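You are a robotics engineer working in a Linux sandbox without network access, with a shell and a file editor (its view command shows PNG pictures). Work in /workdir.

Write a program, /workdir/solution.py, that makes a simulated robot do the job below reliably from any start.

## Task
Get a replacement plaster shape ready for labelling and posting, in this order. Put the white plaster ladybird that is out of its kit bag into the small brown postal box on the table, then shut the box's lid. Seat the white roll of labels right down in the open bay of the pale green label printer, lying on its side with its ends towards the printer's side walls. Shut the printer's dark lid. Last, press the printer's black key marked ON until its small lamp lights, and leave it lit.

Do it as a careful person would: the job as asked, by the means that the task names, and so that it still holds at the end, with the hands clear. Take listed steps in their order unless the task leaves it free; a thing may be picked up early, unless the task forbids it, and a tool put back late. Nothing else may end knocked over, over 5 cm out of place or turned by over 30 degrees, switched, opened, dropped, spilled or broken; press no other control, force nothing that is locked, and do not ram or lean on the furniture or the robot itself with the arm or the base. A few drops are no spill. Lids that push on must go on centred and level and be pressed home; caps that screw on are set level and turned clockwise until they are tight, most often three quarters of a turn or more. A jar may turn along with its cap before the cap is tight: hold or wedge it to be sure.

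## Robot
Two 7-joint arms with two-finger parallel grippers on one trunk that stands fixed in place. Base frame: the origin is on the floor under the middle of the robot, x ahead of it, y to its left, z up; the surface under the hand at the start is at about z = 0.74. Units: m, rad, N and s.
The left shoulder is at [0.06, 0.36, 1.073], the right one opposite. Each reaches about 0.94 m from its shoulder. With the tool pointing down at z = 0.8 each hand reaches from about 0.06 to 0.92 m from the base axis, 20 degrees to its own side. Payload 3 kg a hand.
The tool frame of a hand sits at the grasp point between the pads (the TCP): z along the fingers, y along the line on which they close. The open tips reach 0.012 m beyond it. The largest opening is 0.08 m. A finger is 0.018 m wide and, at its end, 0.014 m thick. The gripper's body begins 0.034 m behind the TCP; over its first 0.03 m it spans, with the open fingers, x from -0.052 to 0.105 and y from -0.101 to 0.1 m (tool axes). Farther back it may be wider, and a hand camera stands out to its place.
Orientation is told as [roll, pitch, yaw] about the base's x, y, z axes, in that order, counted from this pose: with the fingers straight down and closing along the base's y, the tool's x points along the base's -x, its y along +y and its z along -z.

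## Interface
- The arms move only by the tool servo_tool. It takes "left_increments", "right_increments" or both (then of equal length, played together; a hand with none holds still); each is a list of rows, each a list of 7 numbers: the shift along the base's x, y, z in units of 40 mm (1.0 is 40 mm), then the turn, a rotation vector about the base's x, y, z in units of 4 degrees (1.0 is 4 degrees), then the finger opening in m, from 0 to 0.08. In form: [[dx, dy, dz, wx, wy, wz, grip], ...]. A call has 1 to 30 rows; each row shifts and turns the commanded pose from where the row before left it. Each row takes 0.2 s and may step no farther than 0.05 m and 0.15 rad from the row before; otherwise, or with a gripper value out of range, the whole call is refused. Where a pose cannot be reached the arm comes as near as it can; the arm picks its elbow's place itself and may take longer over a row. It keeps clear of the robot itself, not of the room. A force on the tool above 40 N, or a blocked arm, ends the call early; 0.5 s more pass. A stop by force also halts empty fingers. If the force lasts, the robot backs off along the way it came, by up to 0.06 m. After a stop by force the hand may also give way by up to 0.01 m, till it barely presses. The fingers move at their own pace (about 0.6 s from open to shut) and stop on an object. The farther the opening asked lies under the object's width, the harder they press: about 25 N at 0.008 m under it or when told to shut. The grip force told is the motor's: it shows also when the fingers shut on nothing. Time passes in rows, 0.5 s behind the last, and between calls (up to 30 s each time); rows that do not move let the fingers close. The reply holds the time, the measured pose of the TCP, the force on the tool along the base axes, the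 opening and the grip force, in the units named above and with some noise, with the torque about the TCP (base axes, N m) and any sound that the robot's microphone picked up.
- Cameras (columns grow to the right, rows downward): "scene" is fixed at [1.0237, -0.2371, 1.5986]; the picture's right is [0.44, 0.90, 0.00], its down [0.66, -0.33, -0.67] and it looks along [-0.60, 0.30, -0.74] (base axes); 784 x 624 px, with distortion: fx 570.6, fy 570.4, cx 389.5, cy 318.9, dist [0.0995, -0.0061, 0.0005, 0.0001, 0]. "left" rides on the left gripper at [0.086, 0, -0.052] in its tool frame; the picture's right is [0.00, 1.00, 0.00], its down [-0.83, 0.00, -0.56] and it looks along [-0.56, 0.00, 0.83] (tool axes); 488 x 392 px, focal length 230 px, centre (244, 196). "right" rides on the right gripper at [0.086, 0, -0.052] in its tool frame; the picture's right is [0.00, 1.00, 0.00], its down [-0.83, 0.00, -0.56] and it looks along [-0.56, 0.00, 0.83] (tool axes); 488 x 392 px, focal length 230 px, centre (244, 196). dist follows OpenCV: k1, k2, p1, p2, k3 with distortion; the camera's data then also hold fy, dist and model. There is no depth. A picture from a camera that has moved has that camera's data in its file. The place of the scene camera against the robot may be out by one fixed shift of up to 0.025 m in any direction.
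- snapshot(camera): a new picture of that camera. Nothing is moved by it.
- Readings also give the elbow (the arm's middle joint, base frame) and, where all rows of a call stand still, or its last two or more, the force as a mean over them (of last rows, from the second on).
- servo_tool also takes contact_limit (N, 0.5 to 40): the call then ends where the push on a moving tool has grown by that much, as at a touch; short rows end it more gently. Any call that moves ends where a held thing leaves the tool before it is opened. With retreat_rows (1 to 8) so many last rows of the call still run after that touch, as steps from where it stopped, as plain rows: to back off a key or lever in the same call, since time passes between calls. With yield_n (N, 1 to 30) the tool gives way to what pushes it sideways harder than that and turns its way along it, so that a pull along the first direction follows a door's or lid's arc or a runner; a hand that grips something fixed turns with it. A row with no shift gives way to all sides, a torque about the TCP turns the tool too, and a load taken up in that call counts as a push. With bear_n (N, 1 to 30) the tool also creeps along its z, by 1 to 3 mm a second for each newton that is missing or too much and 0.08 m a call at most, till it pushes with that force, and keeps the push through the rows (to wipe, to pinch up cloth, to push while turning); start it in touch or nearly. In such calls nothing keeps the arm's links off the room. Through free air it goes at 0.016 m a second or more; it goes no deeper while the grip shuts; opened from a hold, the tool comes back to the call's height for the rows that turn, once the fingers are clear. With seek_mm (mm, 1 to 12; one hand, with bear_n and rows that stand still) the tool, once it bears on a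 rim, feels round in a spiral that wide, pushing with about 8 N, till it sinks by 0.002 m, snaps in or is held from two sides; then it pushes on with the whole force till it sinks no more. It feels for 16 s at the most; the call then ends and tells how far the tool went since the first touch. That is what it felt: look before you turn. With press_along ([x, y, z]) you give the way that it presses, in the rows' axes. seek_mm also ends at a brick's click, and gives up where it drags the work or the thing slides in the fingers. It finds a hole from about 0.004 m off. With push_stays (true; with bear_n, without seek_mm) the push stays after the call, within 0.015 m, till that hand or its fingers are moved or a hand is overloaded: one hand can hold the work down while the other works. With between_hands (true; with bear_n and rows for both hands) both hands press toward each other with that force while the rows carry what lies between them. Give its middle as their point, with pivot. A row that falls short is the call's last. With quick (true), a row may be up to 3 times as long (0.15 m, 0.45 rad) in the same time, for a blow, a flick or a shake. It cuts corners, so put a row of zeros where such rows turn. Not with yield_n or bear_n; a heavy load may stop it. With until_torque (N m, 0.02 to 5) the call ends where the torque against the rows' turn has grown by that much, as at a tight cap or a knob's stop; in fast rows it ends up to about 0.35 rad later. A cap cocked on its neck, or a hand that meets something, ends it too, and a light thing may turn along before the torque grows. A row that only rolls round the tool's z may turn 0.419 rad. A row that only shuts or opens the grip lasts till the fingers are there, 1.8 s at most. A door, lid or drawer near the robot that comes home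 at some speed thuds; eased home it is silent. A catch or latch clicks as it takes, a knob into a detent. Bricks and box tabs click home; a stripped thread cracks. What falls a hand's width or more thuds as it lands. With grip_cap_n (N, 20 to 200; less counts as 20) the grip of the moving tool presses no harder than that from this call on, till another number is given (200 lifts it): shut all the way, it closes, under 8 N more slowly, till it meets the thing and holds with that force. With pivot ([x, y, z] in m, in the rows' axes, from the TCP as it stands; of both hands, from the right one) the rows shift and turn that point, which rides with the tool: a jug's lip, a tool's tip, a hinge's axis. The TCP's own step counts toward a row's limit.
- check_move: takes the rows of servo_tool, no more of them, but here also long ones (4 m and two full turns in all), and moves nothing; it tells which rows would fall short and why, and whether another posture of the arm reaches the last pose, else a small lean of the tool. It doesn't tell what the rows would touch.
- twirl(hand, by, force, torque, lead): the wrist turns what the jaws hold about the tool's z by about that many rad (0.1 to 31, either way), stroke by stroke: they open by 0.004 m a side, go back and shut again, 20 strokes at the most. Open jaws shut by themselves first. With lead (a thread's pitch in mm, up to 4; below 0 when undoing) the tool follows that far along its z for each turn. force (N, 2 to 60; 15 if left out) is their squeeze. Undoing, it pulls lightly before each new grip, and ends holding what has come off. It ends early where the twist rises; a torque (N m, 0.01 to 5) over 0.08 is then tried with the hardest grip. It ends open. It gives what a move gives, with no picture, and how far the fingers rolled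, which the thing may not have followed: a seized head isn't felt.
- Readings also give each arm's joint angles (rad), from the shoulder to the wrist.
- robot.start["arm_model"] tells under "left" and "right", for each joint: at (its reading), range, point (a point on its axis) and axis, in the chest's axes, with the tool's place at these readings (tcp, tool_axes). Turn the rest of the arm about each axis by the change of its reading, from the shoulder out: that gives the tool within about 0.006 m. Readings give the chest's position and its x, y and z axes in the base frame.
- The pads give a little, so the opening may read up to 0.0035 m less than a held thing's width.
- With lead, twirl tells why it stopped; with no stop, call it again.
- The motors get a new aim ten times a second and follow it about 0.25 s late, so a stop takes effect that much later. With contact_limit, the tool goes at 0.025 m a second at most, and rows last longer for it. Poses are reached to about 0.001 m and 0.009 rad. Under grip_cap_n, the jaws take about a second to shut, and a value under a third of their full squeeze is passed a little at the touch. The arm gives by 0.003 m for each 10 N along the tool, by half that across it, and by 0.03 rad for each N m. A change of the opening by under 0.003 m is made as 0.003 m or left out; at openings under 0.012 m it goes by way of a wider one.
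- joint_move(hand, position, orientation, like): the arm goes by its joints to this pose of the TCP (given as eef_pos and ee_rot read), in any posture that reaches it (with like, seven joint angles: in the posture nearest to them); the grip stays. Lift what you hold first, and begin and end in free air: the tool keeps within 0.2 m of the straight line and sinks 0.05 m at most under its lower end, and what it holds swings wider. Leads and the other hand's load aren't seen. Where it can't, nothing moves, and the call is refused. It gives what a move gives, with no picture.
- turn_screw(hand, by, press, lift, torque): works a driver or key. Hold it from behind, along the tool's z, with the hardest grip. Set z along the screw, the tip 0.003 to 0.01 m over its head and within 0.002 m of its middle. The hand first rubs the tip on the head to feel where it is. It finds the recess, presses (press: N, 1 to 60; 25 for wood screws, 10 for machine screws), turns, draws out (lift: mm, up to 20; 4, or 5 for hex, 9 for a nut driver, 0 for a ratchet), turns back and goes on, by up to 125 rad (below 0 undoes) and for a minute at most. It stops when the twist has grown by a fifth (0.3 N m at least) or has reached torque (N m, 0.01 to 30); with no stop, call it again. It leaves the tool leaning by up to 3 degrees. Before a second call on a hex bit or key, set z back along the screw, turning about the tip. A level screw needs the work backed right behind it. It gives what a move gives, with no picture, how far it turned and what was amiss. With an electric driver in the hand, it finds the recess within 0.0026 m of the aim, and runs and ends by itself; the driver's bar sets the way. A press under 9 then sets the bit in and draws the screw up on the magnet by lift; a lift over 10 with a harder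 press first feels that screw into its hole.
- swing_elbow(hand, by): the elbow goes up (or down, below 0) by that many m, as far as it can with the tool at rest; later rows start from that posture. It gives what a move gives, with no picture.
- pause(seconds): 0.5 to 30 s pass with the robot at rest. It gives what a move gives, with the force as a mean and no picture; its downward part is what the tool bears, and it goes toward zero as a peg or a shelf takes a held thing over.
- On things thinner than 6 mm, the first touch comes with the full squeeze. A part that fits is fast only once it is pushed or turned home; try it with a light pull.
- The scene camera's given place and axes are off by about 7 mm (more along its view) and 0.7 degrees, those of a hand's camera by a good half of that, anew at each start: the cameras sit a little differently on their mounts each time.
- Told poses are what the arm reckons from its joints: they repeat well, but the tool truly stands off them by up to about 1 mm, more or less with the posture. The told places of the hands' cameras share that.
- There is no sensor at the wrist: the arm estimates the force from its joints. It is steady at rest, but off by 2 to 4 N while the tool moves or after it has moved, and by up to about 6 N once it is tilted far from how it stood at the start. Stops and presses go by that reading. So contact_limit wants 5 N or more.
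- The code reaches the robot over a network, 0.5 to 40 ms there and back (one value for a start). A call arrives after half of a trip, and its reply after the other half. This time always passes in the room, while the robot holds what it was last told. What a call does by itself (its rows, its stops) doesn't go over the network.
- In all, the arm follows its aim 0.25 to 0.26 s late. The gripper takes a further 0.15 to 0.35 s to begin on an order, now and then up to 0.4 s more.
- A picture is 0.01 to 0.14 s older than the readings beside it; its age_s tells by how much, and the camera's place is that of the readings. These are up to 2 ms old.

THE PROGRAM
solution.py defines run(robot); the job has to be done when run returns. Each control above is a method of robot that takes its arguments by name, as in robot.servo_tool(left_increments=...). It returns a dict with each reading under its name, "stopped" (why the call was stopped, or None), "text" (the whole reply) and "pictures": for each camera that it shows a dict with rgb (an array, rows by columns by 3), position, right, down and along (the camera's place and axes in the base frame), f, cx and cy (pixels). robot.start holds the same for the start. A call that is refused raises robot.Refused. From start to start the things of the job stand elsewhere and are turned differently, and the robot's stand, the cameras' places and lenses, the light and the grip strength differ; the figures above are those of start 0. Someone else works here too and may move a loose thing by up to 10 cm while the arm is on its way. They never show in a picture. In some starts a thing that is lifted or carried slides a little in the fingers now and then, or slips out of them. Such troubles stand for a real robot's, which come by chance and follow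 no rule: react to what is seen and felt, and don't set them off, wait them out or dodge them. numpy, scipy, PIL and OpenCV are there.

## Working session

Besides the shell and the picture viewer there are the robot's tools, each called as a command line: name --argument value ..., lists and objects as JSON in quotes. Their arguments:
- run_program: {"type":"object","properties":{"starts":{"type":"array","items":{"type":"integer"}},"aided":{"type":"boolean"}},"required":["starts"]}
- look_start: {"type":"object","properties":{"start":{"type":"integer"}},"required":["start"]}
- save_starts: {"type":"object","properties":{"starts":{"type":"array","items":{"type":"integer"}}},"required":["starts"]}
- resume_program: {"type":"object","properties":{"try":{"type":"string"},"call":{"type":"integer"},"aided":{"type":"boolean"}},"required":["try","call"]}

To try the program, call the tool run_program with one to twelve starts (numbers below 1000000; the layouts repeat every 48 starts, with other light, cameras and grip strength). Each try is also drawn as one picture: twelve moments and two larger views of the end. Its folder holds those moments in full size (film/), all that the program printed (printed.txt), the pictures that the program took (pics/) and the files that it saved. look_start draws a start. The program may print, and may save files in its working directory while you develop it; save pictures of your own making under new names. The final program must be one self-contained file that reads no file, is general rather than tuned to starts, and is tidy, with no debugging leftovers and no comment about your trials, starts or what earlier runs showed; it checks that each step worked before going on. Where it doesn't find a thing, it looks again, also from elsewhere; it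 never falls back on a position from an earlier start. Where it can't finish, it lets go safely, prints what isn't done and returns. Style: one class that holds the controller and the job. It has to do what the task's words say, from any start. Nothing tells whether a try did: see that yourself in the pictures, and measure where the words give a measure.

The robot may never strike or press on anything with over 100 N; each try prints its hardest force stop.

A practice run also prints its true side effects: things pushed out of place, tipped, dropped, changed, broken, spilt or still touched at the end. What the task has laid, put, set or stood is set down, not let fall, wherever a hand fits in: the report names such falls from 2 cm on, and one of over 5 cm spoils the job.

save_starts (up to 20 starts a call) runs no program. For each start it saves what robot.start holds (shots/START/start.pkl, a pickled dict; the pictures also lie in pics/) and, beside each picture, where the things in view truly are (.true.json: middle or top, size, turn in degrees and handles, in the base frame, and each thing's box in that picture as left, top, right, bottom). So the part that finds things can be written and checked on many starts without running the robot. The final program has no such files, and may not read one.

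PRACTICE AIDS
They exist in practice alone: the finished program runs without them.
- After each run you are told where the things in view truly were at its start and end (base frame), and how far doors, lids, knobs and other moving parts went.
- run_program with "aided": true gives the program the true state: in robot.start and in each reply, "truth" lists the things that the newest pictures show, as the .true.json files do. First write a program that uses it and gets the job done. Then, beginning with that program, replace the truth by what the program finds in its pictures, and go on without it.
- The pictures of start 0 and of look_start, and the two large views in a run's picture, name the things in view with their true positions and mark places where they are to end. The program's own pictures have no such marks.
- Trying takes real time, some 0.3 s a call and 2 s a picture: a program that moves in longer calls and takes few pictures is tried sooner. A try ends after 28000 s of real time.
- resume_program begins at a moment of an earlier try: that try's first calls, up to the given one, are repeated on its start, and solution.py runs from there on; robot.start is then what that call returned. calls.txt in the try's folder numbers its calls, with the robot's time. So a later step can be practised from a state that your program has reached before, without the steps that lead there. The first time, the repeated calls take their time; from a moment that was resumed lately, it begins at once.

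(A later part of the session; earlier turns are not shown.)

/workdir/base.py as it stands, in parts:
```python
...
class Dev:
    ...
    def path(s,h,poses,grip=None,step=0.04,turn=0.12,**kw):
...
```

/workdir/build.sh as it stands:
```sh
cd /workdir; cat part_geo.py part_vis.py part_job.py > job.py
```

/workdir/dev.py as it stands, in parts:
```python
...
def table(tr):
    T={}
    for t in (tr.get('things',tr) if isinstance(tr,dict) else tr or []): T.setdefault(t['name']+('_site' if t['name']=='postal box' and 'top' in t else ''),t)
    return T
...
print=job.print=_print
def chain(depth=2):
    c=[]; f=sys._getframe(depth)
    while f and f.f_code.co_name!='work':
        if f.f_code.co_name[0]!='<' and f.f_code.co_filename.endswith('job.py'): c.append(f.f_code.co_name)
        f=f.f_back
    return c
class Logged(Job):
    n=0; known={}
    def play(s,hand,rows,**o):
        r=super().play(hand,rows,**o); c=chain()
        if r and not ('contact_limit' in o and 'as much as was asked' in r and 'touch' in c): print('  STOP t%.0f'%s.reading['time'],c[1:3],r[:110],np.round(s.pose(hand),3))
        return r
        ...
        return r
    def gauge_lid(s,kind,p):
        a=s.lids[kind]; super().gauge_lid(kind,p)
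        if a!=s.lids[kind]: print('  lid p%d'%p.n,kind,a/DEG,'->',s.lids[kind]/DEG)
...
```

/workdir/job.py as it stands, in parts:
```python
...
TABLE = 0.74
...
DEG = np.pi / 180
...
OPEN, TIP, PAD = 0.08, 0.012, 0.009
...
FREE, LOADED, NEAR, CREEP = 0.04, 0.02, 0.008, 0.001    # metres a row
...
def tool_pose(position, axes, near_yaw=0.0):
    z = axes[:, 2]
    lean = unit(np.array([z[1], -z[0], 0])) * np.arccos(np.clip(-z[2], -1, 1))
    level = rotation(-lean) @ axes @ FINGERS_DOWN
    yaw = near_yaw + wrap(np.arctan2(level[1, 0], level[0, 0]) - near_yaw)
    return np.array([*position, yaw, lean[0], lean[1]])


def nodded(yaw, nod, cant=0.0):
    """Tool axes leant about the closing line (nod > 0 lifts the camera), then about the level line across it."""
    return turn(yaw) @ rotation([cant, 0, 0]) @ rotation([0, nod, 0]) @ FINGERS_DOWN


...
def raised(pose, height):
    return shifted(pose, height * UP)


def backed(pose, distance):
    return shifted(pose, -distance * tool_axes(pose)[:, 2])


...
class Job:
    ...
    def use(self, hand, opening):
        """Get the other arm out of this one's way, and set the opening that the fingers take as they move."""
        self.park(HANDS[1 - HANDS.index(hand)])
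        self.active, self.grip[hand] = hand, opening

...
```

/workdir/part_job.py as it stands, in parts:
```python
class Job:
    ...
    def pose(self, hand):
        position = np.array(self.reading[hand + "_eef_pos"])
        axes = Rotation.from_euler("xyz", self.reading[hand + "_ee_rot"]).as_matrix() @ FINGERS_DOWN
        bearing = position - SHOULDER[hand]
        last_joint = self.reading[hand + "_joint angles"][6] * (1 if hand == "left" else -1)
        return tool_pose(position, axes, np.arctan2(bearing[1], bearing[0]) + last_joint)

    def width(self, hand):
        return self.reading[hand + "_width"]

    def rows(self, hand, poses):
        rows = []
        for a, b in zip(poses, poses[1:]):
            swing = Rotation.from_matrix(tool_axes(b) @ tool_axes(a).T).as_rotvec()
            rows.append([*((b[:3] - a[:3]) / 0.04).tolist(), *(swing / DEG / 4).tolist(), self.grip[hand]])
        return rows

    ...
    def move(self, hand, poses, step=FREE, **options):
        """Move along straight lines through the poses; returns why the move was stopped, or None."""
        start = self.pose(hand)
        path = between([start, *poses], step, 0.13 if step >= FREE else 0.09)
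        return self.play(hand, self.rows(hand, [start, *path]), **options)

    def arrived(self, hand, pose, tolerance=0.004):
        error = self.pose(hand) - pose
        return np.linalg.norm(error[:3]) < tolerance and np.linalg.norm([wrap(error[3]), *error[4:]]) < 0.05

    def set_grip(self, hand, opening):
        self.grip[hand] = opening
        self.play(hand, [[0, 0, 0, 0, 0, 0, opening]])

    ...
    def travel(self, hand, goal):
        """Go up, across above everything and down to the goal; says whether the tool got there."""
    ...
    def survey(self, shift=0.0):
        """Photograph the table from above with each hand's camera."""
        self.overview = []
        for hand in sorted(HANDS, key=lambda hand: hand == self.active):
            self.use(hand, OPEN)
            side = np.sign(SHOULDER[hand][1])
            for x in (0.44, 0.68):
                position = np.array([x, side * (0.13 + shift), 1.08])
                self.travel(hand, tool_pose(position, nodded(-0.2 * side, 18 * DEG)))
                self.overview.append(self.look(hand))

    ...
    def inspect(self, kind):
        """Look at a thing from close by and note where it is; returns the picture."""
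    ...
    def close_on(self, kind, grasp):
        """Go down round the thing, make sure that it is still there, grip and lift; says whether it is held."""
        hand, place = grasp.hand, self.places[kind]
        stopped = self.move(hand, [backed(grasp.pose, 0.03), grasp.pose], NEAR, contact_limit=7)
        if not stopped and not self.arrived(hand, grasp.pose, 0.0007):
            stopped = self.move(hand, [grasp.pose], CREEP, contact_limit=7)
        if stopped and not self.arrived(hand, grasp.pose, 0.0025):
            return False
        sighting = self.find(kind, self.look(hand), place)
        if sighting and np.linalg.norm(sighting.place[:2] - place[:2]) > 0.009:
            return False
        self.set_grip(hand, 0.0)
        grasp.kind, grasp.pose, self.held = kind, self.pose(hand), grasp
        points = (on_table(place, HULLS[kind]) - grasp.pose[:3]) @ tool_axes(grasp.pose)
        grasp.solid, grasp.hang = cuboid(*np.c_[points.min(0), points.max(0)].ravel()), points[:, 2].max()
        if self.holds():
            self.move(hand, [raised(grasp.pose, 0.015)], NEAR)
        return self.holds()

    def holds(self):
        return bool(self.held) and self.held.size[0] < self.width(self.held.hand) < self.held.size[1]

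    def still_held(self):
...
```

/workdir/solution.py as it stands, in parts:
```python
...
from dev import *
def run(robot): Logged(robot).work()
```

View /workdir/v/m.png

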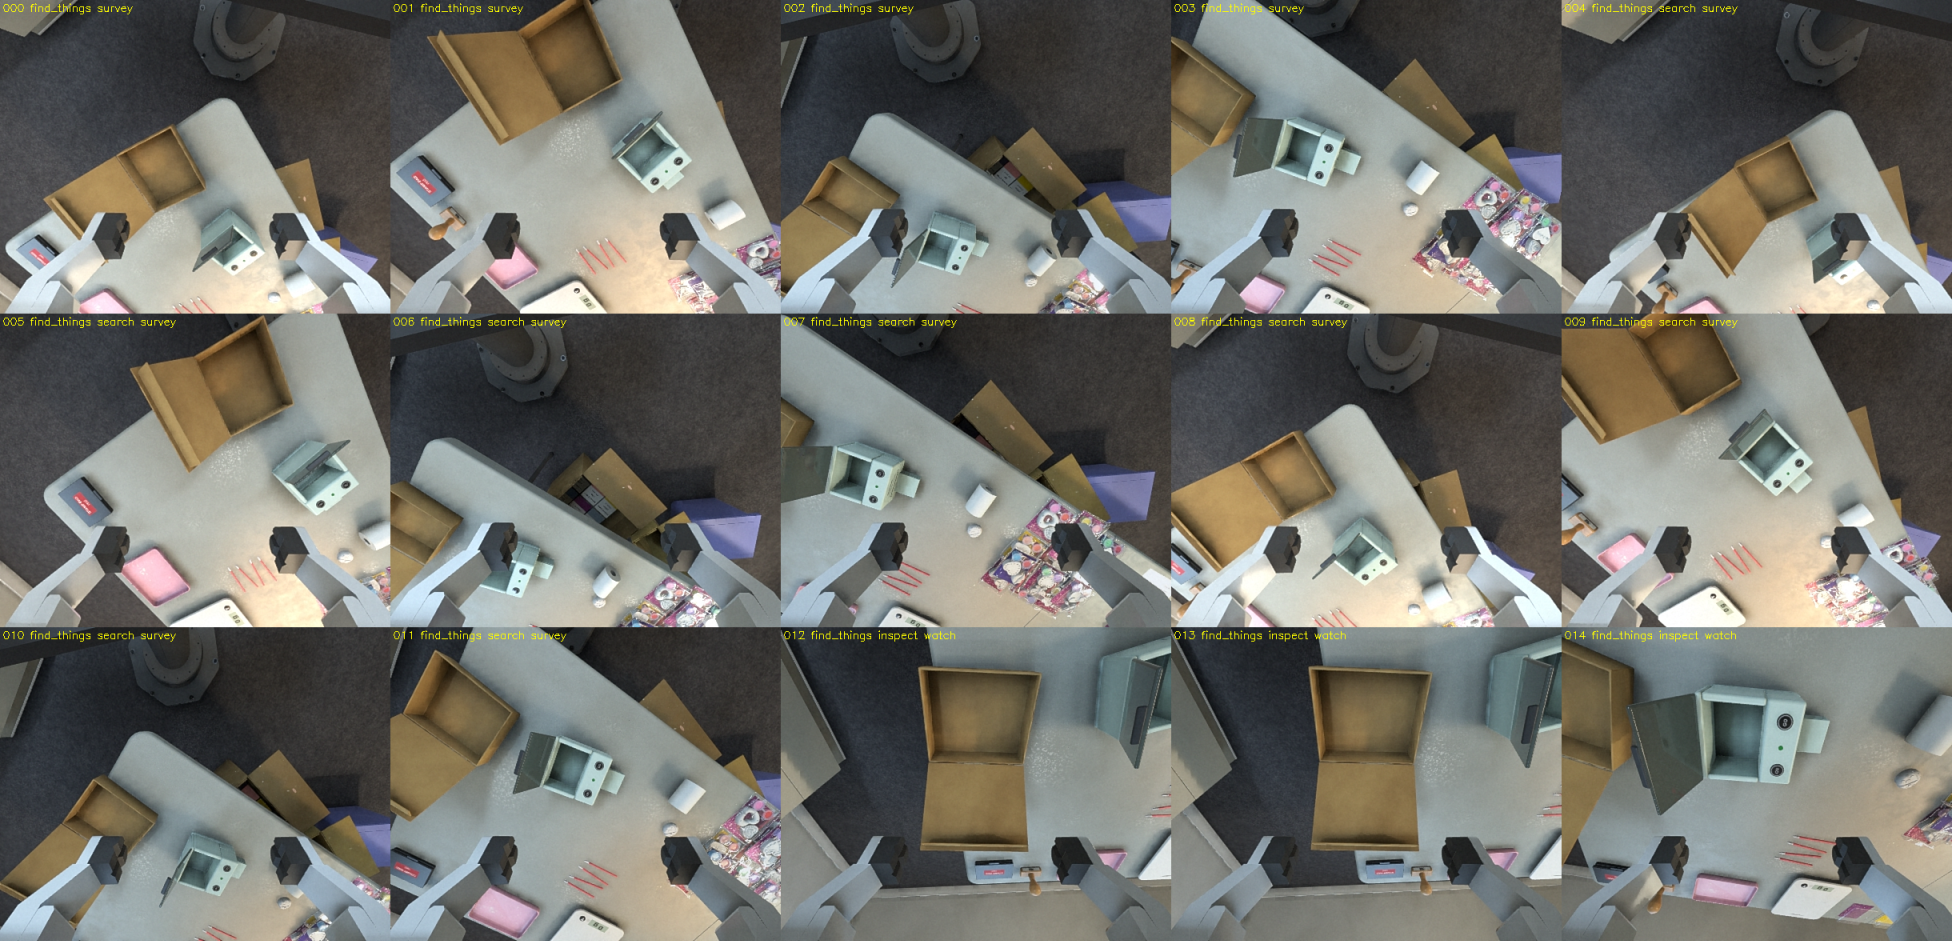

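```bash
cd /workdir && python - <<'E'
s=open('part_job.py').read()
old=s[s.index("        stopped = self.move(hand, [backed(grasp.pose, 0.03), grasp.pose]"):s.index("        if stopped and not self.arrived(hand, grasp.pose, 0.0025)")]
s=s.replace(old,'''        stopped = (self.move(hand, [backed(grasp.pose, 0.03), backed(grasp.pose, 0.004)], NEAR, contact_limit=7)
                   or self.move(hand, [grasp.pose], CREEP, contact_limit=7))
''')
s=s.replace('''            for x in (0.44, 0.68):
                position = np.array([x, side * (0.13 + shift), 1.08])
                self.travel(hand, tool_pose(position, nodded(-0.2 * side, 18 * DEG)))
''','''            for x, nod in ((0.52, 18 * DEG), (0.72, 7 * DEG)):
                position = np.array([x, side * (0.13 + shift), 1.08])
                self.travel(hand, tool_pose(position, nodded(-0.2 * side, nod)))
''')
s=s.replace('''        if self.holds():
            self.move(hand, [raised(grasp.pose, 0.015)], NEAR)
        return self.holds()

    def holds(self):
        return bool(self.held) and self.held.size[0] < self.width(self.held.hand) < self.held.size[1]
''','''        if not grasp.size[0] < self.width(hand) < grasp.size[1]:
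            return False
        self.move(hand, [raised(grasp.pose, 0.015)], NEAR)
        return self.holds()

    def holds(self):
        return bool(self.held) and self.width(self.held.hand) > 0.7 * self.held.size[0]
''')
open('part_job.py','w').write(s)
s=open('dev.py').read()
s=s.replace('''    def play(s,hand,rows,**o):
        r=super().play(hand,rows,**o); c=chain()
''','''    inject=0; rng=np.random.default_rng()
    def play(s,hand,rows,**o):
        c=chain()
        if s.inject and s.held and 'carry' in c and s.rng.random()<.6 and not getattr(s,'slip_'+s.held.kind,0)>=s.inject:
            setattr(s,'slip_'+s.held.kind,getattr(s,'slip_'+s.held.kind,0)+1)
            k=s.rng.integers(1,len(rows)+1); super().play(hand,rows[:k]); w=s.width(hand)
            super().play(hand,[[0]*6+[min(OPEN,w+.008)]]); super().play(hand,[[0]*7]); print('  INJECT',s.held.kind,k,len(rows),s.pose(hand)[:3]); return 'left'
        r=super().play(hand,rows,**o)
        if s.held: print('.held',s.held.kind,s.width(hand),r)
''')
s=s.replace("r[:110],np.round(s.pose(hand),3))","r[:110],np.round(s.pose(hand),3),s.width(hand))")
s=s.replace('''    def gauge_lid(s,kind,p):''','''    def inspect(s,kind):
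        try: return super().inspect(kind)
        finally:
            t=s.known.get({'roll':'label roll','ladybird':'plaster ladybird'}.get(kind))
            if t and (t['tilt']>5 or t['centre'][2]>{'roll':.778,'ladybird':.752}[kind]): print('  ODD',kind,t['centre'],t['yaw'],t['tilt'])
    def gauge_lid(s,kind,p):''')
open('dev.py','w').write(s)
E
sh build.sh; cat solution.py; sed -i 's/Logged(robot).work()/Logged.inject=2; Logged(robot).work()/' solution.py; cat solution.py
```

```text
import sys; sys.path.insert(0,"/workdir")
from dev import *
def run(robot): Logged(robot).work()
import sys; sys.path.insert(0,"/workdir")
from dev import *
def run(robot): Logged.inject=2; Logged(robot).work()
```

run_program --starts '[73,74,75,76,77,78,79,80]' --aided true

```text
start 73: the program ran to its end; ended at 207 s after 101 calls; force stops 0; side effects: kit ladybird cast1 tipped; kit ladybird cast1 was dropped, not set down; picture: runs/020_start73/film.png
truly, at the start (base frame, m): plaster ladybird middle [0.871, 0.172, 0.746], turned 4.0 degrees; postal box top [0.455, -0.158, 0.743], turned -59.0 degrees; postal box lid middle [0.554, -0.099, 0.845], turned to 130.0 degrees (shut 0.0, open 130.0); label roll middle [0.644, 0.048, 0.764], turned -21.0 degrees; printer lid middle [0.765, -0.237, 0.848], turned to 110.0 degrees (shut 0.0, open 110.0); printer power key middle [0.773, -0.126, 0.81], slid to -0.0 (shut 0.0, open 0.002); postal box middle [0.455, -0.158, 0.762], turned -59.0 degrees; printer print key middle [0.714, -0.137, 0.81], slid to -0.0 (shut 0.0, open 0.002); label printer middle [0.746, -0.145, 0.775], turned -169.0 degrees
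truly, at the end (base frame, m): plaster ladybird middle [0.958, 0.177, 0.746], turned 116.0 degrees; postal box top [0.455, -0.158, 0.743], turned -59.0 degrees; postal box lid middle [0.554, -0.099, 0.845], turned to 130.0 degrees (shut 0.0, open 130.0); label roll middle [0.644, 0.048, 0.764], turned -21.0 degrees; printer lid middle [0.765, -0.237, 0.848], turned to 110.0 degrees (shut 0.0, open 110.0); printer power key middle [0.773, -0.126, 0.81], slid to -0.0 (shut 0.0, open 0.002)
truly, parts that move: postal box lid turns from 0 (shut) to 130 (open) degrees: 130 at the start, 130 to 130 on the way, 130 at the end; printer lid turns from 0 (shut) to 110 (open) degrees: 110 at the start, 110 to 110 on the way, 110 at the end; printer power key slides from 0 (shut) to 2 (open) mm: -0 at the start, -0 to -0 on the way, -0 at the end; printer print key slides from 0 (shut) to 2 (open) mm: -0 at the start, -0 to -0 on the way, -0 at the end; blue paint lid turns from 0 (shut) to 150 (open) degrees: -0 at the start, -0 to -0 on the way, -0 at the end; peach paint lid turns from 0 (shut) to 150 (open) degrees: -0 at the start, -0 to -0 on the way, -0 at the end; pink paint lid turns from 0 (shut) to 150 (open) degrees: -0 at the start, -0 to -0 on the way, -0 at the end; crimson paint lid turns from 0 (shut) to 150 (open) degrees: -0 at the start, -0 to -0 on the way, -0 at the end
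  INJECT ladybird 38 58 [0.823 0.137 0.946]
  travel short t84 ['carry', 'set_into'] left [ 0.452 -0.164  0.834  0.295  0.     0.   ] [ 0.371  0.3    0.112 -3.059  0.008 -0.315] [-0.209, 0.93, 0.761, 1.293, -0.874, 0.918, -2.051]
The ladybird slipped out of the fingers.
  find p11 t89 ladybird watch/inspect/pack_ladybird None  err 0.0 moved 0
  find p12 t90 ladybird watch/inspect/pack_ladybird None  err 0.0 moved 0
  survey again 0.0000 ['search', 'inspect', 'pack_ladybird']
  survey again 0.1200 ['search', 'inspect', 'pack_ladybird']
  survey again -0.1000 ['search', 'inspect', 'pack_ladybird']
  find p25 t148 ladybird watch/inspect/pack_ladybird None  err 0.0 moved 0
  survey again 0.0000 ['search', 'inspect', 'pack_ladybird']
  survey again 0.1200 ['search', 'inspect', 'pack_ladybird']
  survey again -0.1000 ['search', 'inspect', 'pack_ladybird']
  find p38 t203 ladybird watch/inspect/pack_ladybird None  err 0.0 moved 0
  ODD ladybird [0.958, 0.177, 0.746] 116.0000 180
Stopped: the ladybird could not be seen from close by. Not done: put the ladybird into the box; shut the box; seat the roll in the printer; shut the printer; switch the printer on.

start 74: the program ran to its end; ended at 223 s after 119 calls; force stops 0; side effects: kit ladybird cast1 tipped; kit ladybird cast1 was dropped, not set down; picture: runs/020_start74/film.png
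truly, at the start (base frame, m): plaster ladybird middle [0.694, 0.169, 0.746], turned 25.0 degrees; postal box top [0.537, -0.113, 0.743], turned 110.0 degrees; postal box lid middle [0.429, -0.153, 0.845], turned to 130.0 degrees (shut 0.0, open 130.0); label roll middle [0.883, 0.132, 0.764], turned -8.0 degrees; printer lid middle [0.852, -0.227, 0.848], turned to 110.0 degrees (shut 0.0, open 110.0); printer power key middle [0.878, -0.118, 0.81], slid to -0.0 (shut 0.0, open 0.002)
truly, at the end (base frame, m): postal box top [0.538, -0.113, 0.743], turned 110.0 degrees; postal box lid middle [0.546, -0.11, 0.785], turned to -0.0 degrees (shut 0.0, open 130.0); label roll middle [0.851, -0.173, 0.776], turned -178.0 degrees; printer lid middle [0.848, -0.175, 0.813], turned to -0.0 degrees (shut 0.0, open 110.0); printer power key middle [0.877, -0.119, 0.81], slid to -0.0 (shut 0.0, open 0.002)
truly, parts that move: postal box lid turns from 0 (shut) to 130 (open) degrees: 130 at the start, -0 to 130 on the way, -0 at the end; printer lid turns from 0 (shut) to 110 (open) degrees: 110 at the start, -0 to 110 on the way, -0 at the end; printer power key slides from 0 (shut) to 2 (open) mm: -0 at the start, -0 to 1.4 on the way, -0 at the end; printer print key slides from 0 (shut) to 2 (open) mm: -0 at the start, -0 to -0 on the way, -0 at the end; blue paint lid turns from 0 (shut) to 150 (open) degrees: -0 at the start, -0 to -0 on the way, -0 at the end; peach paint lid turns from 0 (shut) to 150 (open) degrees: -0 at the start, -0 to -0 on the way, -0 at the end; self-seal flap turns from 0 (shut) to 165 (open) degrees: 0 at the start, 0 to 0 on the way, 0 at the end; ink pad lid turns from 0 (shut) to 165 (open) degrees: -0 at the start, -0 to -0 on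 the way, -0 at the end
  find p8 t64 ladybird watch/recheck/pick 0.96 [ 0.65  0.2  -0.  ] err 0.7 moved 54
  INJECT ladybird 22 27 [ 0.565 -0.051  0.828]
  travel short t81 ['carry', 'set_into'] left [ 0.545 -0.113  0.834 -2.525  0.     0.   ] [ 0.021  0.062 -0.006  0.44   0.003  0.001] [0.255, 0.709, 0.469, 1.789, -0.447, 0.754, -1.126]
The ladybird slipped out of the fingers.
  find p12 t84 ladybird watch/inspect/pack_ladybird 0.79 [ 0.546 -0.061 -0.   ] err 3.8 moved 21
  ODD ladybird [0.545, -0.057, 0.75] -66.0000 180
  move_roll [0.884 0.132 3.012]
  find p19 t120 roll close_on/pick/move_roll 0.75 [0.881 0.129 2.861] err 6.7 moved 7
  INJECT roll 14 17 [ 0.745 -0.017  0.832]
  travel short t130 ['carry', 'lay_down'] left [ 0.744 -0.016  0.785 -0.478 -0.174 -0.346] [ 0.001 -0.     0.047  0.003 -0.     0.002] [0.391, 0.888, 0.127, 1.489, -0.241, 0.393, 0.183]
The roll slipped out of the fingers.
  find p20 t132 roll watch/inspect/load_roll 0.99 [ 0.749 -0.019  2.671] err 0.6 moved 15
  INJECT roll 5 36 [ 0.748 -0.017  0.887]
  travel short t154 ['carry', 'set_into'] right [ 0.848 -0.168  0.887 -1.529 -0.065 -0.108] [-0.1    0.151 -0.     2.627  0.065  0.108] [0.326, 0.935, 0.216, 1.124, -0.194, 1.101, -0.552]
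The roll slipped out of the fingers.

start 75: the program ran to its end; ended at 244 s after 146 calls; force stops 0; side effects: kit ladybird cast1 tipped; picture: runs/020_start75/film.png
truly, at the start (base frame, m): plaster ladybird middle [0.783, 0.328, 0.746], turned 92.0 degrees; postal box top [0.477, -0.099, 0.743], turned 123.0 degrees; postal box lid middle [0.379, -0.161, 0.845], turned to 130.0 degrees (shut 0.0, open 130.0); label roll middle [0.704, 0.239, 0.764], turned -108.0 degrees; printer lid middle [0.572, 0.162, 0.848], turned to 110.0 degrees (shut 0.0, open 110.0); printer power key middle [0.573, 0.05, 0.81], slid to -0.0 (shut 0.0, open 0.002); postal box middle [0.477, -0.099, 0.762], turned 123.0 degrees; printer print key middle [0.63, 0.067, 0.81], slid to -0.0 (shut 0.0, open 0.002); label printer middle [0.598, 0.071, 0.775], turned 16.0 degrees
truly, at the end (base frame, m): postal box top [0.48, -0.098, 0.743], turned 122.0 degrees; postal box lid middle [0.487, -0.093, 0.785], turned to -0.0 degrees (shut 0.0, open 130.0); printer lid middle [0.586, 0.111, 0.813], turned to -0.0 degrees (shut 0.0, open 110.0); printer power key middle [0.573, 0.05, 0.81], slid to -0.0 (shut 0.0, open 0.002)
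truly, parts that move: postal box lid turns from 0 (shut) to 130 (open) degrees: 130 at the start, -0 to 130 on the way, -0 at the end; printer lid turns from 0 (shut) to 110 (open) degrees: 110 at the start, -0 to 110 on the way, -0 at the end; printer power key slides from 0 (shut) to 2 (open) mm: -0 at the start, -0 to 1.2 on the way, -0 at the end; printer print key slides from 0 (shut) to 2 (open) mm: -0 at the start, -0 to -0 on the way, -0 at the end; pink paint lid turns from 0 (shut) to 150 (open) degrees: -0 at the start, -0 to -0 on the way, -0 at the end; self-seal flap turns from 0 (shut) to 165 (open) degrees: 0 at the start, 0 to 0 on the way, 0 at the end; red paint lid turns from 0 (shut) to 150 (open) degrees: -0 at the start, -0 to -0 on the way, -0 at the end; peach paint lid turns from 0 (shut) to 150 (open) degrees: -0 at the start, -0 to -0 on the way, -0 at the end
  INJECT ladybird 18 36 [0.649 0.138 0.879]
  travel short t66 ['carry', 'set_into'] left [ 0.481 -0.097  0.834 -2.318  0.     0.   ] [ 0.168  0.235  0.045  1.29  -0.004 -0.007] [0.093, 0.503, 0.283, 1.916, -0.197, 0.74, -0.539]
The ladybird slipped out of the fingers.
  find p10 t68 ladybird watch/inspect/pack_ladybird 0.99 [ 0.72   0.134 -0.   ] err 5.5 moved 72
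  ODD ladybird [0.717, 0.138, 0.746] 16.0000 180
  find p12 t75 ladybird watch/recheck/pick 0.94 [ 0.711  0.139 -0.   ] err 6.5 moved 11
  find p13 t76 ladybird watch/recheck/pick 0.92 [ 0.711  0.139 -0.   ] err 6.2 moved 0
  find p15 t82 ladybird close_on/pick/pack_ladybird 0.92 [ 0.709  0.141 -0.   ] err 8.7 moved 3
  ODD ladybird [0.487, -0.088, 0.75] 83.0000 180
  INJECT roll 11 27 [0.682 0.21  0.963]
  travel short t152 ['carry', 'set_into'] left [ 0.589  0.097  0.884 -1.316  0.338  0.088] [ 0.093  0.113  0.079  0.797 -0.269 -0.073] [0.154, 0.403, 0.11, 1.799, -0.127, 0.977, -0.19]
The roll slipped out of the fingers.
  INJECT roll 2 24 [0.686 0.212 0.842]
  travel short t167 ['carry', 'set_into'] left [ 0.589  0.097  0.884 -1.316  0.338  0.088] [ 0.097  0.115 -0.042  0.798 -0.274  0.029] [0.145, 0.646, 0.106, 1.726, -0.127, 0.906, -0.199]
The roll slipped out of the fingers.
  STOP t180 ['travel', 'carry'] stopped in row 5 (left hand): the held thing left the tool; the commanded pose is now the measured one [ 0.686  0.211  0.891 -0.53   0.061  0.122] 0.0000
  travel short t180 ['carry', 'set_into'] left [ 0.589  0.097  0.884 -1.316  0.338  0.088] [ 0.097  0.114  0.007  0.786 -0.277  0.034] [0.136, 0.567, 0.12, 1.717, -0.113, 0.998, -0.22]
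The roll slipped out of the fingers.
  find p36 t196 printer watch/recheck/set_into None  err 0.0 moved 0
  ODD roll [0.587, 0.106, 0.776] -165.0000 14
  lid p38 printer 110.0000 -> 106.0000

start 76: the program ran to its end; ended at 197 s after 97 calls; force stops 0; side effects: kit ladybird cast1 tipped; kit ladybird cast1 was dropped, not set down; picture: runs/020_start76/film.png
truly, at the start (base frame, m): plaster ladybird middle [0.71, 0.257, 0.746], turned 61.0 degrees; postal box top [0.442, -0.117, 0.743], turned -77.0 degrees; postal box lid middle [0.554, -0.091, 0.845], turned to 130.0 degrees (shut 0.0, open 130.0); label roll middle [0.822, 0.059, 0.764], turned -54.0 degrees; label roll bay top [0.602, 0.041, 0.752], turned 18.0 degrees; printer lid middle [0.586, 0.091, 0.848], turned to 110.0 degrees (shut 0.0, open 110.0); printer power key middle [0.59, -0.021, 0.81], slid to -0.0 (shut 0.0, open 0.002); printer print key middle [0.647, -0.002, 0.81], slid to -0.0 (shut 0.0, open 0.002); postal box middle [0.442, -0.117, 0.762], turned -77.0 degrees; label printer middle [0.615, 0.001, 0.775], turned 18.0 degrees; blue paint lid middle [0.902, 0.295, 0.774], turned to -0.0 degrees (shut 0.0, open 150.0); pink paint lid middle [0.794, 0.408, 0.756], turned to -0.0 degrees (shut 0.0, open 150.0); peach paint lid middle [0.872, 0.331, 0.756], turned to -0.0 degrees (shut 0.0, open 150.0)
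truly, at the end (base frame, m): plaster ladybird middle [0.582, 0.031, 0.758], turned -93.0 degrees; postal box top [0.442, -0.117, 0.743], turned -77.0 degrees; postal box lid middle [0.554, -0.091, 0.845], turned to 130.0 degrees (shut 0.0, open 130.0); label roll middle [0.822, 0.059, 0.764], turned -54.0 degrees; printer lid middle [0.586, 0.091, 0.848], turned to 110.0 degrees (shut 0.0, open 110.0); printer power key middle [0.59, -0.021, 0.81], slid to -0.0 (shut 0.0, open 0.002)
truly, parts that move: postal box lid turns from 0 (shut) to 130 (open) degrees: 130 at the start, 130 to 130 on the way, 130 at the end; printer lid turns from 0 (shut) to 110 (open) degrees: 110 at the start, 110 to 110 on the way, 110 at the end; printer power key slides from 0 (shut) to 2 (open) mm: -0 at the start, -0 to -0 on the way, -0 at the end; printer print key slides from 0 (shut) to 2 (open) mm: -0 at the start, -0 to -0 on the way, -0 at the end; blue paint lid turns from 0 (shut) to 150 (open) degrees: -0 at the start, -0 to -0 on the way, -0 at the end; pink paint lid turns from 0 (shut) to 150 (open) degrees: -0 at the start, -0 to -0 on the way, -0 at the end; peach paint lid turns from 0 (shut) to 150 (open) degrees: -0 at the start, -0 to -0 on the way, -0 at the end; crimson paint lid turns from 0 (shut) to 150 (open) degrees: -0 at the start, -0 to -0 on the way, -0 at the end
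  lid p5 printer 110.0000 -> 106.0000
  INJECT ladybird 21 39 [0.573 0.07  0.938]
  travel short t70 ['carry', 'set_into'] left [ 0.435 -0.118  0.834 -0.05   0.     0.   ] [ 0.139  0.187  0.104 -0.065 -0.002 -0.002] [0.337, 0.29, 0.183, 2.054, -0.072, 0.801, 0.447]
The ladybird slipped out of the fingers.
  find p10 t73 ladybird watch/inspect/pack_ladybird None  err 0.0 moved 0
  find p11 t74 ladybird watch/inspect/pack_ladybird None  err 0.0 moved 0
  survey again 0.0000 ['search', 'inspect', 'pack_ladybird']
  survey again 0.1200 ['search', 'inspect', 'pack_ladybird']
  survey again -0.1000 ['search', 'inspect', 'pack_ladybird']
  find p24 t136 ladybird watch/inspect/pack_ladybird None  err 0.0 moved 0
  survey again 0.0000 ['search', 'inspect', 'pack_ladybird']
  survey again 0.1200 ['search', 'inspect', 'pack_ladybird']
  survey again -0.1000 ['search', 'inspect', 'pack_ladybird']
  find p37 t193 ladybird watch/inspect/pack_ladybird None  err 0.0 moved 0
  ODD ladybird [0.582, 0.031, 0.758] -93.0000 180
Stopped: the ladybird could not be seen from close by. Not done: put the ladybird into the box; shut the box; seat the roll in the printer; shut the printer; switch the printer on.

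start 77: the program ran to its end; ended at 184 s after 93 calls; force stops 0; side effects: none; picture: runs/020_start77/film.png
truly, at the start (base frame, m): plaster ladybird middle [0.64, 0.175, 0.746], turned -42.0 degrees; postal box top [0.422, -0.056, 0.743], turned -176.0 degrees; postal box lid middle [0.431, -0.171, 0.845], turned to 130.0 degrees (shut 0.0, open 130.0); label roll middle [0.735, 0.03, 0.764], turned -66.0 degrees; label roll bay top [0.741, -0.132, 0.752], turned -131.0 degrees; printer lid middle [0.78, -0.166, 0.848], turned to 110.0 degrees (shut 0.0, open 110.0); printer power key middle [0.719, -0.073, 0.81], slid to -0.0 (shut 0.0, open 0.002); printer print key middle [0.68, -0.118, 0.81], slid to -0.0 (shut 0.0, open 0.002); label printer middle [0.71, -0.104, 0.775], turned -131.0 degrees; postal box middle [0.422, -0.056, 0.762], turned -176.0 degrees; ink pad lid middle [0.832, -0.45, 0.755], turned to -0.0 degrees (shut 0.0, open 165.0)
truly, at the end (base frame, m): postal box lid middle [0.421, -0.042, 0.785], turned to -0.0 degrees (shut 0.0, open 130.0); label roll middle [0.737, -0.129, 0.776], turned -131.0 degrees; printer lid middle [0.741, -0.132, 0.813], turned to -0.0 degrees (shut 0.0, open 110.0); printer power key middle [0.719, -0.073, 0.81], slid to -0.0 (shut 0.0, open 0.002)
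truly, parts that move: postal box lid turns from 0 (shut) to 130 (open) degrees: 130 at the start, -0 to 130 on the way, -0 at the end; printer lid turns from 0 (shut) to 110 (open) degrees: 110 at the start, -0 to 110 on the way, -0 at the end; printer power key slides from 0 (shut) to 2 (open) mm: -0 at the start, -0 to 1.3 on the way, -0 at the end; printer print key slides from 0 (shut) to 2 (open) mm: -0 at the start, -0 to -0 on the way, -0 at the end; ink pad lid turns from 0 (shut) to 165 (open) degrees: -0 at the start, -0 to -0 on the way, -0 at the end; kitchen scale tare button slides from 0 (shut) to 2 (open) mm: -0 at the start, -0 to -0 on the way, -0 at the end; self-seal flap turns from 0 (shut) to 165 (open) degrees: 0 at the start, 0 to 0 on the way, 0 at the end; blue paint lid turns from 0 (shut) to 150 (open) degrees: -0 at the start, -0 to -0 on the way, -0 at the end
  ODD roll [0.737, -0.129, 0.776] -131.0000 21

start 78: the program ran to its end; ended at 232 s after 121 calls; force stops 0; side effects: none; picture: runs/020_start78/film.png
truly, at the start (base frame, m): plaster ladybird middle [0.861, 0.232, 0.746], turned 127.0 degrees; postal box top [0.42, -0.04, 0.743], turned -14.0 degrees; postal box lid middle [0.447, 0.072, 0.845], turned to 130.0 degrees (shut 0.0, open 130.0); label roll middle [0.758, 0.255, 0.764], turned 37.0 degrees; label roll bay top [0.673, -0.028, 0.752], turned 152.0 degrees; printer lid middle [0.648, -0.074, 0.848], turned to 110.0 degrees (shut 0.0, open 110.0); printer power key middle [0.725, 0.007, 0.81], slid to -0.0 (shut 0.0, open 0.002); postal box middle [0.42, -0.04, 0.762], turned -14.0 degrees; printer print key middle [0.672, 0.035, 0.81], slid to -0.0 (shut 0.0, open 0.002); label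 printer middle [0.692, 0.009, 0.775], turned 152.0 degrees
truly, at the end (base frame, m): postal box lid middle [0.417, -0.051, 0.785], turned to -0.0 degrees (shut 0.0, open 130.0); label roll bay top [0.673, -0.028, 0.752], turned 152.0 degrees; printer lid middle [0.673, -0.028, 0.813], turned to -0.0 degrees (shut 0.0, open 110.0); printer power key middle [0.725, 0.007, 0.81], slid to -0.0 (shut 0.0, open 0.002)
truly, parts that move: postal box lid turns from 0 (shut) to 130 (open) degrees: 130 at the start, -0 to 130 on the way, -0 at the end; printer lid turns from 0 (shut) to 110 (open) degrees: 110 at the start, -0 to 110 on the way, -0 at the end; printer power key slides from 0 (shut) to 2 (open) mm: -0 at the start, -0 to 1.2 on the way, -0 at the end; printer print key slides from 0 (shut) to 2 (open) mm: -0 at the start, -0 to -0 on the way, -0 at the end; blue paint lid turns from 0 (shut) to 150 (open) degrees: -0 at the start, -0 to -0 on the way, -0 at the end; peach paint lid turns from 0 (shut) to 150 (open) degrees: -0 at the start, -0 to -0 on the way, -0 at the end; kitchen scale tare button slides from 0 (shut) to 2 (open) mm: -0 at the start, -0 to -0 on the way, -0 at the end; pink paint lid turns from 0 (shut) to 150 (open) degrees: -0 at the start, -0 to -0 on the way, -0 at the end
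  find p16 t123 roll watch/recheck/pick 0.95 [0.823 0.262 2.803] err 0.9 moved 76
  INJECT roll 26 43 [0.737 0.098 0.886]
  travel short t144 ['carry', 'set_into'] left [ 0.676 -0.023  0.883 -2.045 -0.062  0.032] [ 0.061  0.121  0.004  1.383  0.035 -0.017] [0.258, 0.761, 0.138, 1.424, -0.077, 0.965, -0.258]
The roll slipped out of the fingers.
  find p20 t146 roll watch/inspect/load_roll 0.96 [0.702 0.156 0.505] err 0.5 moved 76
  ODD roll [0.702, 0.155, 0.764] -151.0000 11
  INJECT roll 1 18 [0.702 0.155 0.823]
  travel short t160 ['carry', 'set_into'] left [ 0.676 -0.023  0.883 -2.045 -0.062  0.032] [ 0.026  0.179 -0.06   0.978  0.058 -0.028] [0.147, 0.717, 0.182, 1.698, -0.169, 0.745, -0.658]
The roll slipped out of the fingers.
  ODD roll [0.702, 0.156, 0.764] -151.0000 11

start 79: the program ran to its end; ended at 182 s after 92 calls; force stops 0; side effects: none; picture: runs/020_start79/film.png
truly, at the start (base frame, m): plaster ladybird middle [0.617, 0.289, 0.746], turned -132.0 degrees; postal box top [0.457, -0.124, 0.743], turned -105.0 degrees; postal box lid middle [0.568, -0.154, 0.845], turned to 130.0 degrees (shut 0.0, open 130.0); label roll middle [0.602, 0.119, 0.764], turned 46.0 degrees; label roll bay top [0.608, -0.005, 0.752], turned 57.0 degrees; printer lid middle [0.564, 0.024, 0.848], turned to 110.0 degrees (shut 0.0, open 110.0); printer power key middle [0.638, -0.06, 0.81], slid to -0.0 (shut 0.0, open 0.002); postal box middle [0.457, -0.124, 0.762], turned -105.0 degrees; printer print key middle [0.671, -0.01, 0.81], slid to -0.0 (shut 0.0, open 0.002); label printer middle [0.643, -0.027, 0.775], turned 57.0 degrees
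truly, at the end (base frame, m): plaster ladybird middle [0.448, -0.121, 0.75], turned -152.0 degrees; postal box top [0.456, -0.125, 0.743], turned -105.0 degrees; postal box lid middle [0.448, -0.122, 0.785], turned to -0.0 degrees (shut 0.0, open 130.0); label roll middle [0.611, -0.006, 0.776], turned 57.0 degrees; label roll bay top [0.609, -0.005, 0.752], turned 57.0 degrees; printer lid middle [0.608, -0.004, 0.813], turned to -0.0 degrees (shut 0.0, open 110.0); printer power key middle [0.638, -0.06, 0.81], slid to -0.0 (shut 0.0, open 0.002)
truly, parts that move: postal box lid turns from 0 (shut) to 130 (open) degrees: 130 at the start, -0 to 130 on the way, -0 at the end; printer lid turns from 0 (shut) to 110 (open) degrees: 110 at the start, -0 to 110 on the way, -0 at the end; printer power key slides from 0 (shut) to 2 (open) mm: -0 at the start, -0 to 1.2 on the way, -0 at the end; printer print key slides from 0 (shut) to 2 (open) mm: -0 at the start, -0 to -0 on the way, -0 at the end; kitchen scale tare button slides from 0 (shut) to 2 (open) mm: -0 at the start, -0 to -0 on the way, -0 at the end; blue paint lid turns from 0 (shut) to 150 (open) degrees: -0 at the start, -0 to -0 on the way, -0 at the end; crimson paint lid turns from 0 (shut) to 150 (open) degrees: -0 at the start, -0 to -0 on the way, -0 at the end; self-seal flap turns from 0 (shut) to 165 (open) degrees: 0 at the start, 0 to 0 on the way, 0 at the end
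  lid p5 printer 110.0000 -> 106.0000
  ODD roll [0.611, -0.006, 0.776] 57.0000 23

start 80: the program ran to its end; ended at 234 s after 120 calls; force stops 0; side effects: kit ladybird cast1 tipped; picture: runs/020_start80/film.png
truly, at the start (base frame, m): plaster ladybird middle [0.576, 0.201, 0.746], turned -158.0 degrees; postal box top [0.411, -0.036, 0.743], turned 45.0 degrees; postal box lid middle [0.33, 0.046, 0.845], turned to 130.0 degrees (shut 0.0, open 130.0); label roll middle [0.773, 0.158, 0.764], turned -59.0 degrees; printer lid middle [0.663, 0.042, 0.848], turned to 110.0 degrees (shut 0.0, open 110.0); printer power key middle [0.624, -0.062, 0.81], slid to -0.0 (shut 0.0, open 0.002); printer print key middle [0.683, -0.068, 0.81], slid to -0.0 (shut 0.0, open 0.002); label printer middle [0.655, -0.052, 0.775], turned -5.0 degrees; postal box middle [0.411, -0.036, 0.762], turned 45.0 degrees; ink pad lid middle [0.762, -0.45, 0.755], turned to -0.0 degrees (shut 0.0, open 165.0); ink pad middle [0.764, -0.452, 0.747], turned -135.0 degrees; pink paint lid middle [0.759, 0.443, 0.756], turned to -0.0 degrees (shut 0.0, open 150.0); rubber stamp middle [0.856, -0.389, 0.779], turned -135.0 degrees; red and pink paint strip middle [0.774, 0.454, 0.748], turned -142.0 degrees; plaster heart ring middle [0.795, 0.426, 0.747], turned -134.0 degrees; red paint lid middle [0.788, 0.465, 0.756], turned to -0.0 degrees (shut 0.0, open 150.0)
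truly, at the end (base frame, m): postal box lid middle [0.417, -0.043, 0.785], turned to -0.0 degrees (shut 0.0, open 130.0); printer lid middle [0.659, -0.01, 0.813], turned to -0.0 degrees (shut 0.0, open 110.0); printer power key middle [0.624, -0.062, 0.81], slid to -0.0 (shut 0.0, open 0.002)
truly, parts that move: postal box lid turns from 0 (shut) to 130 (open) degrees: 130 at the start, -0 to 130 on the way, -0 at the end; printer lid turns from 0 (shut) to 110 (open) degrees: 110 at the start, -0 to 110 on the way, -0 at the end; printer power key slides from 0 (shut) to 2 (open) mm: -0 at the start, -0 to 1.2 on the way, -0 at the end; printer print key slides from 0 (shut) to 2 (open) mm: -0 at the start, -0 to -0 on the way, -0 at the end; ink pad lid turns from 0 (shut) to 165 (open) degrees: -0 at the start, -0 to -0 on the way, -0 at the end; pink paint lid turns from 0 (shut) to 150 (open) degrees: -0 at the start, -0 to -0 on the way, -0 at the end; red paint lid turns from 0 (shut) to 150 (open) degrees: -0 at the start, -0 to -0 on the way, -0 at the end; kitchen scale tare button slides from 0 (shut) to 2 (open) mm: -0 at the start, -0 to -0 on the way, -0 at the end
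  INJECT ladybird 15 45 [0.536 0.137 0.865]
  travel short t65 ['carry', 'set_into'] left [ 0.416 -0.042  0.834 -3.675  0.     0.   ] [ 0.119  0.179  0.031  2.446  0.001 -0.002] [0.066, 0.297, 0.36, 2.309, -0.195, 0.562, -0.651]
The ladybird slipped out of the fingers.
  INJECT ladybird 26 44 [0.47  0.034 0.865]
  travel short t84 ['carry', 'set_into'] left [ 0.416 -0.042  0.834 -3.675  0.     0.   ] [ 0.053  0.076  0.031  1.436  0.002 -0.005] [0.002, 0.344, 0.648, 2.307, -0.384, 0.586, -1.295]
The ladybird slipped out of the fingers.
  ODD ladybird [0.477, 0.04, 0.746] 2.0000 180
  ODD ladybird [0.416, -0.044, 0.75] 110.0000 180
  find p27 t180 printer watch/recheck/set_into None  err 0.0 moved 0
  ODD roll [0.659, -0.014, 0.776] 174.0000 20
```

```bash
cd /workdir; cat > solution.py <<'E'
import sys; sys.path.insert(0,'/workdir')
from dev import *
def run(robot):
    j=Logged(robot); h='left'; out=[]
    def lb():
        t=table(robot.snapshot(camera=h).get('truth')).get('plaster ladybird'); return t
    t=table(robot.start['truth'])['plaster ladybird']; home=np.array(t['centre'][:2]); j.use(h,.056)
    for height in (.02,.02,.03,.03,.03,.04,.04,.04,.05,.05,.05,.06,.06,.06,.07,.07,.07,.08,.08):
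        pose=np.array([*t['centre'][:2],TABLE+TIP+.0015,np.random.uniform(-1.5,0),0,0]); j.grip[h]=.056
        j.move(h,[raised(pose,.04)]); j.move(h,[raised(pose,.003)],NEAR); j.move(h,[pose],.002); j.set_grip(h,0.0)
        j.move(h,[np.array([*home,pose[2]+height,*pose[3:]])],LOADED); j.set_grip(h,.05); j.move(h,[raised(j.pose(h),.05)]); t=lb()
        if not t: break
        out.append('%d:%d%s'%(height*1000,np.linalg.norm(t['centre'][:2]-home)*1000,'FLIP' if t['tilt']>30 else ''))
        if t['tilt']>30: break
    print(*out)
E
```

```text
(no output)
```

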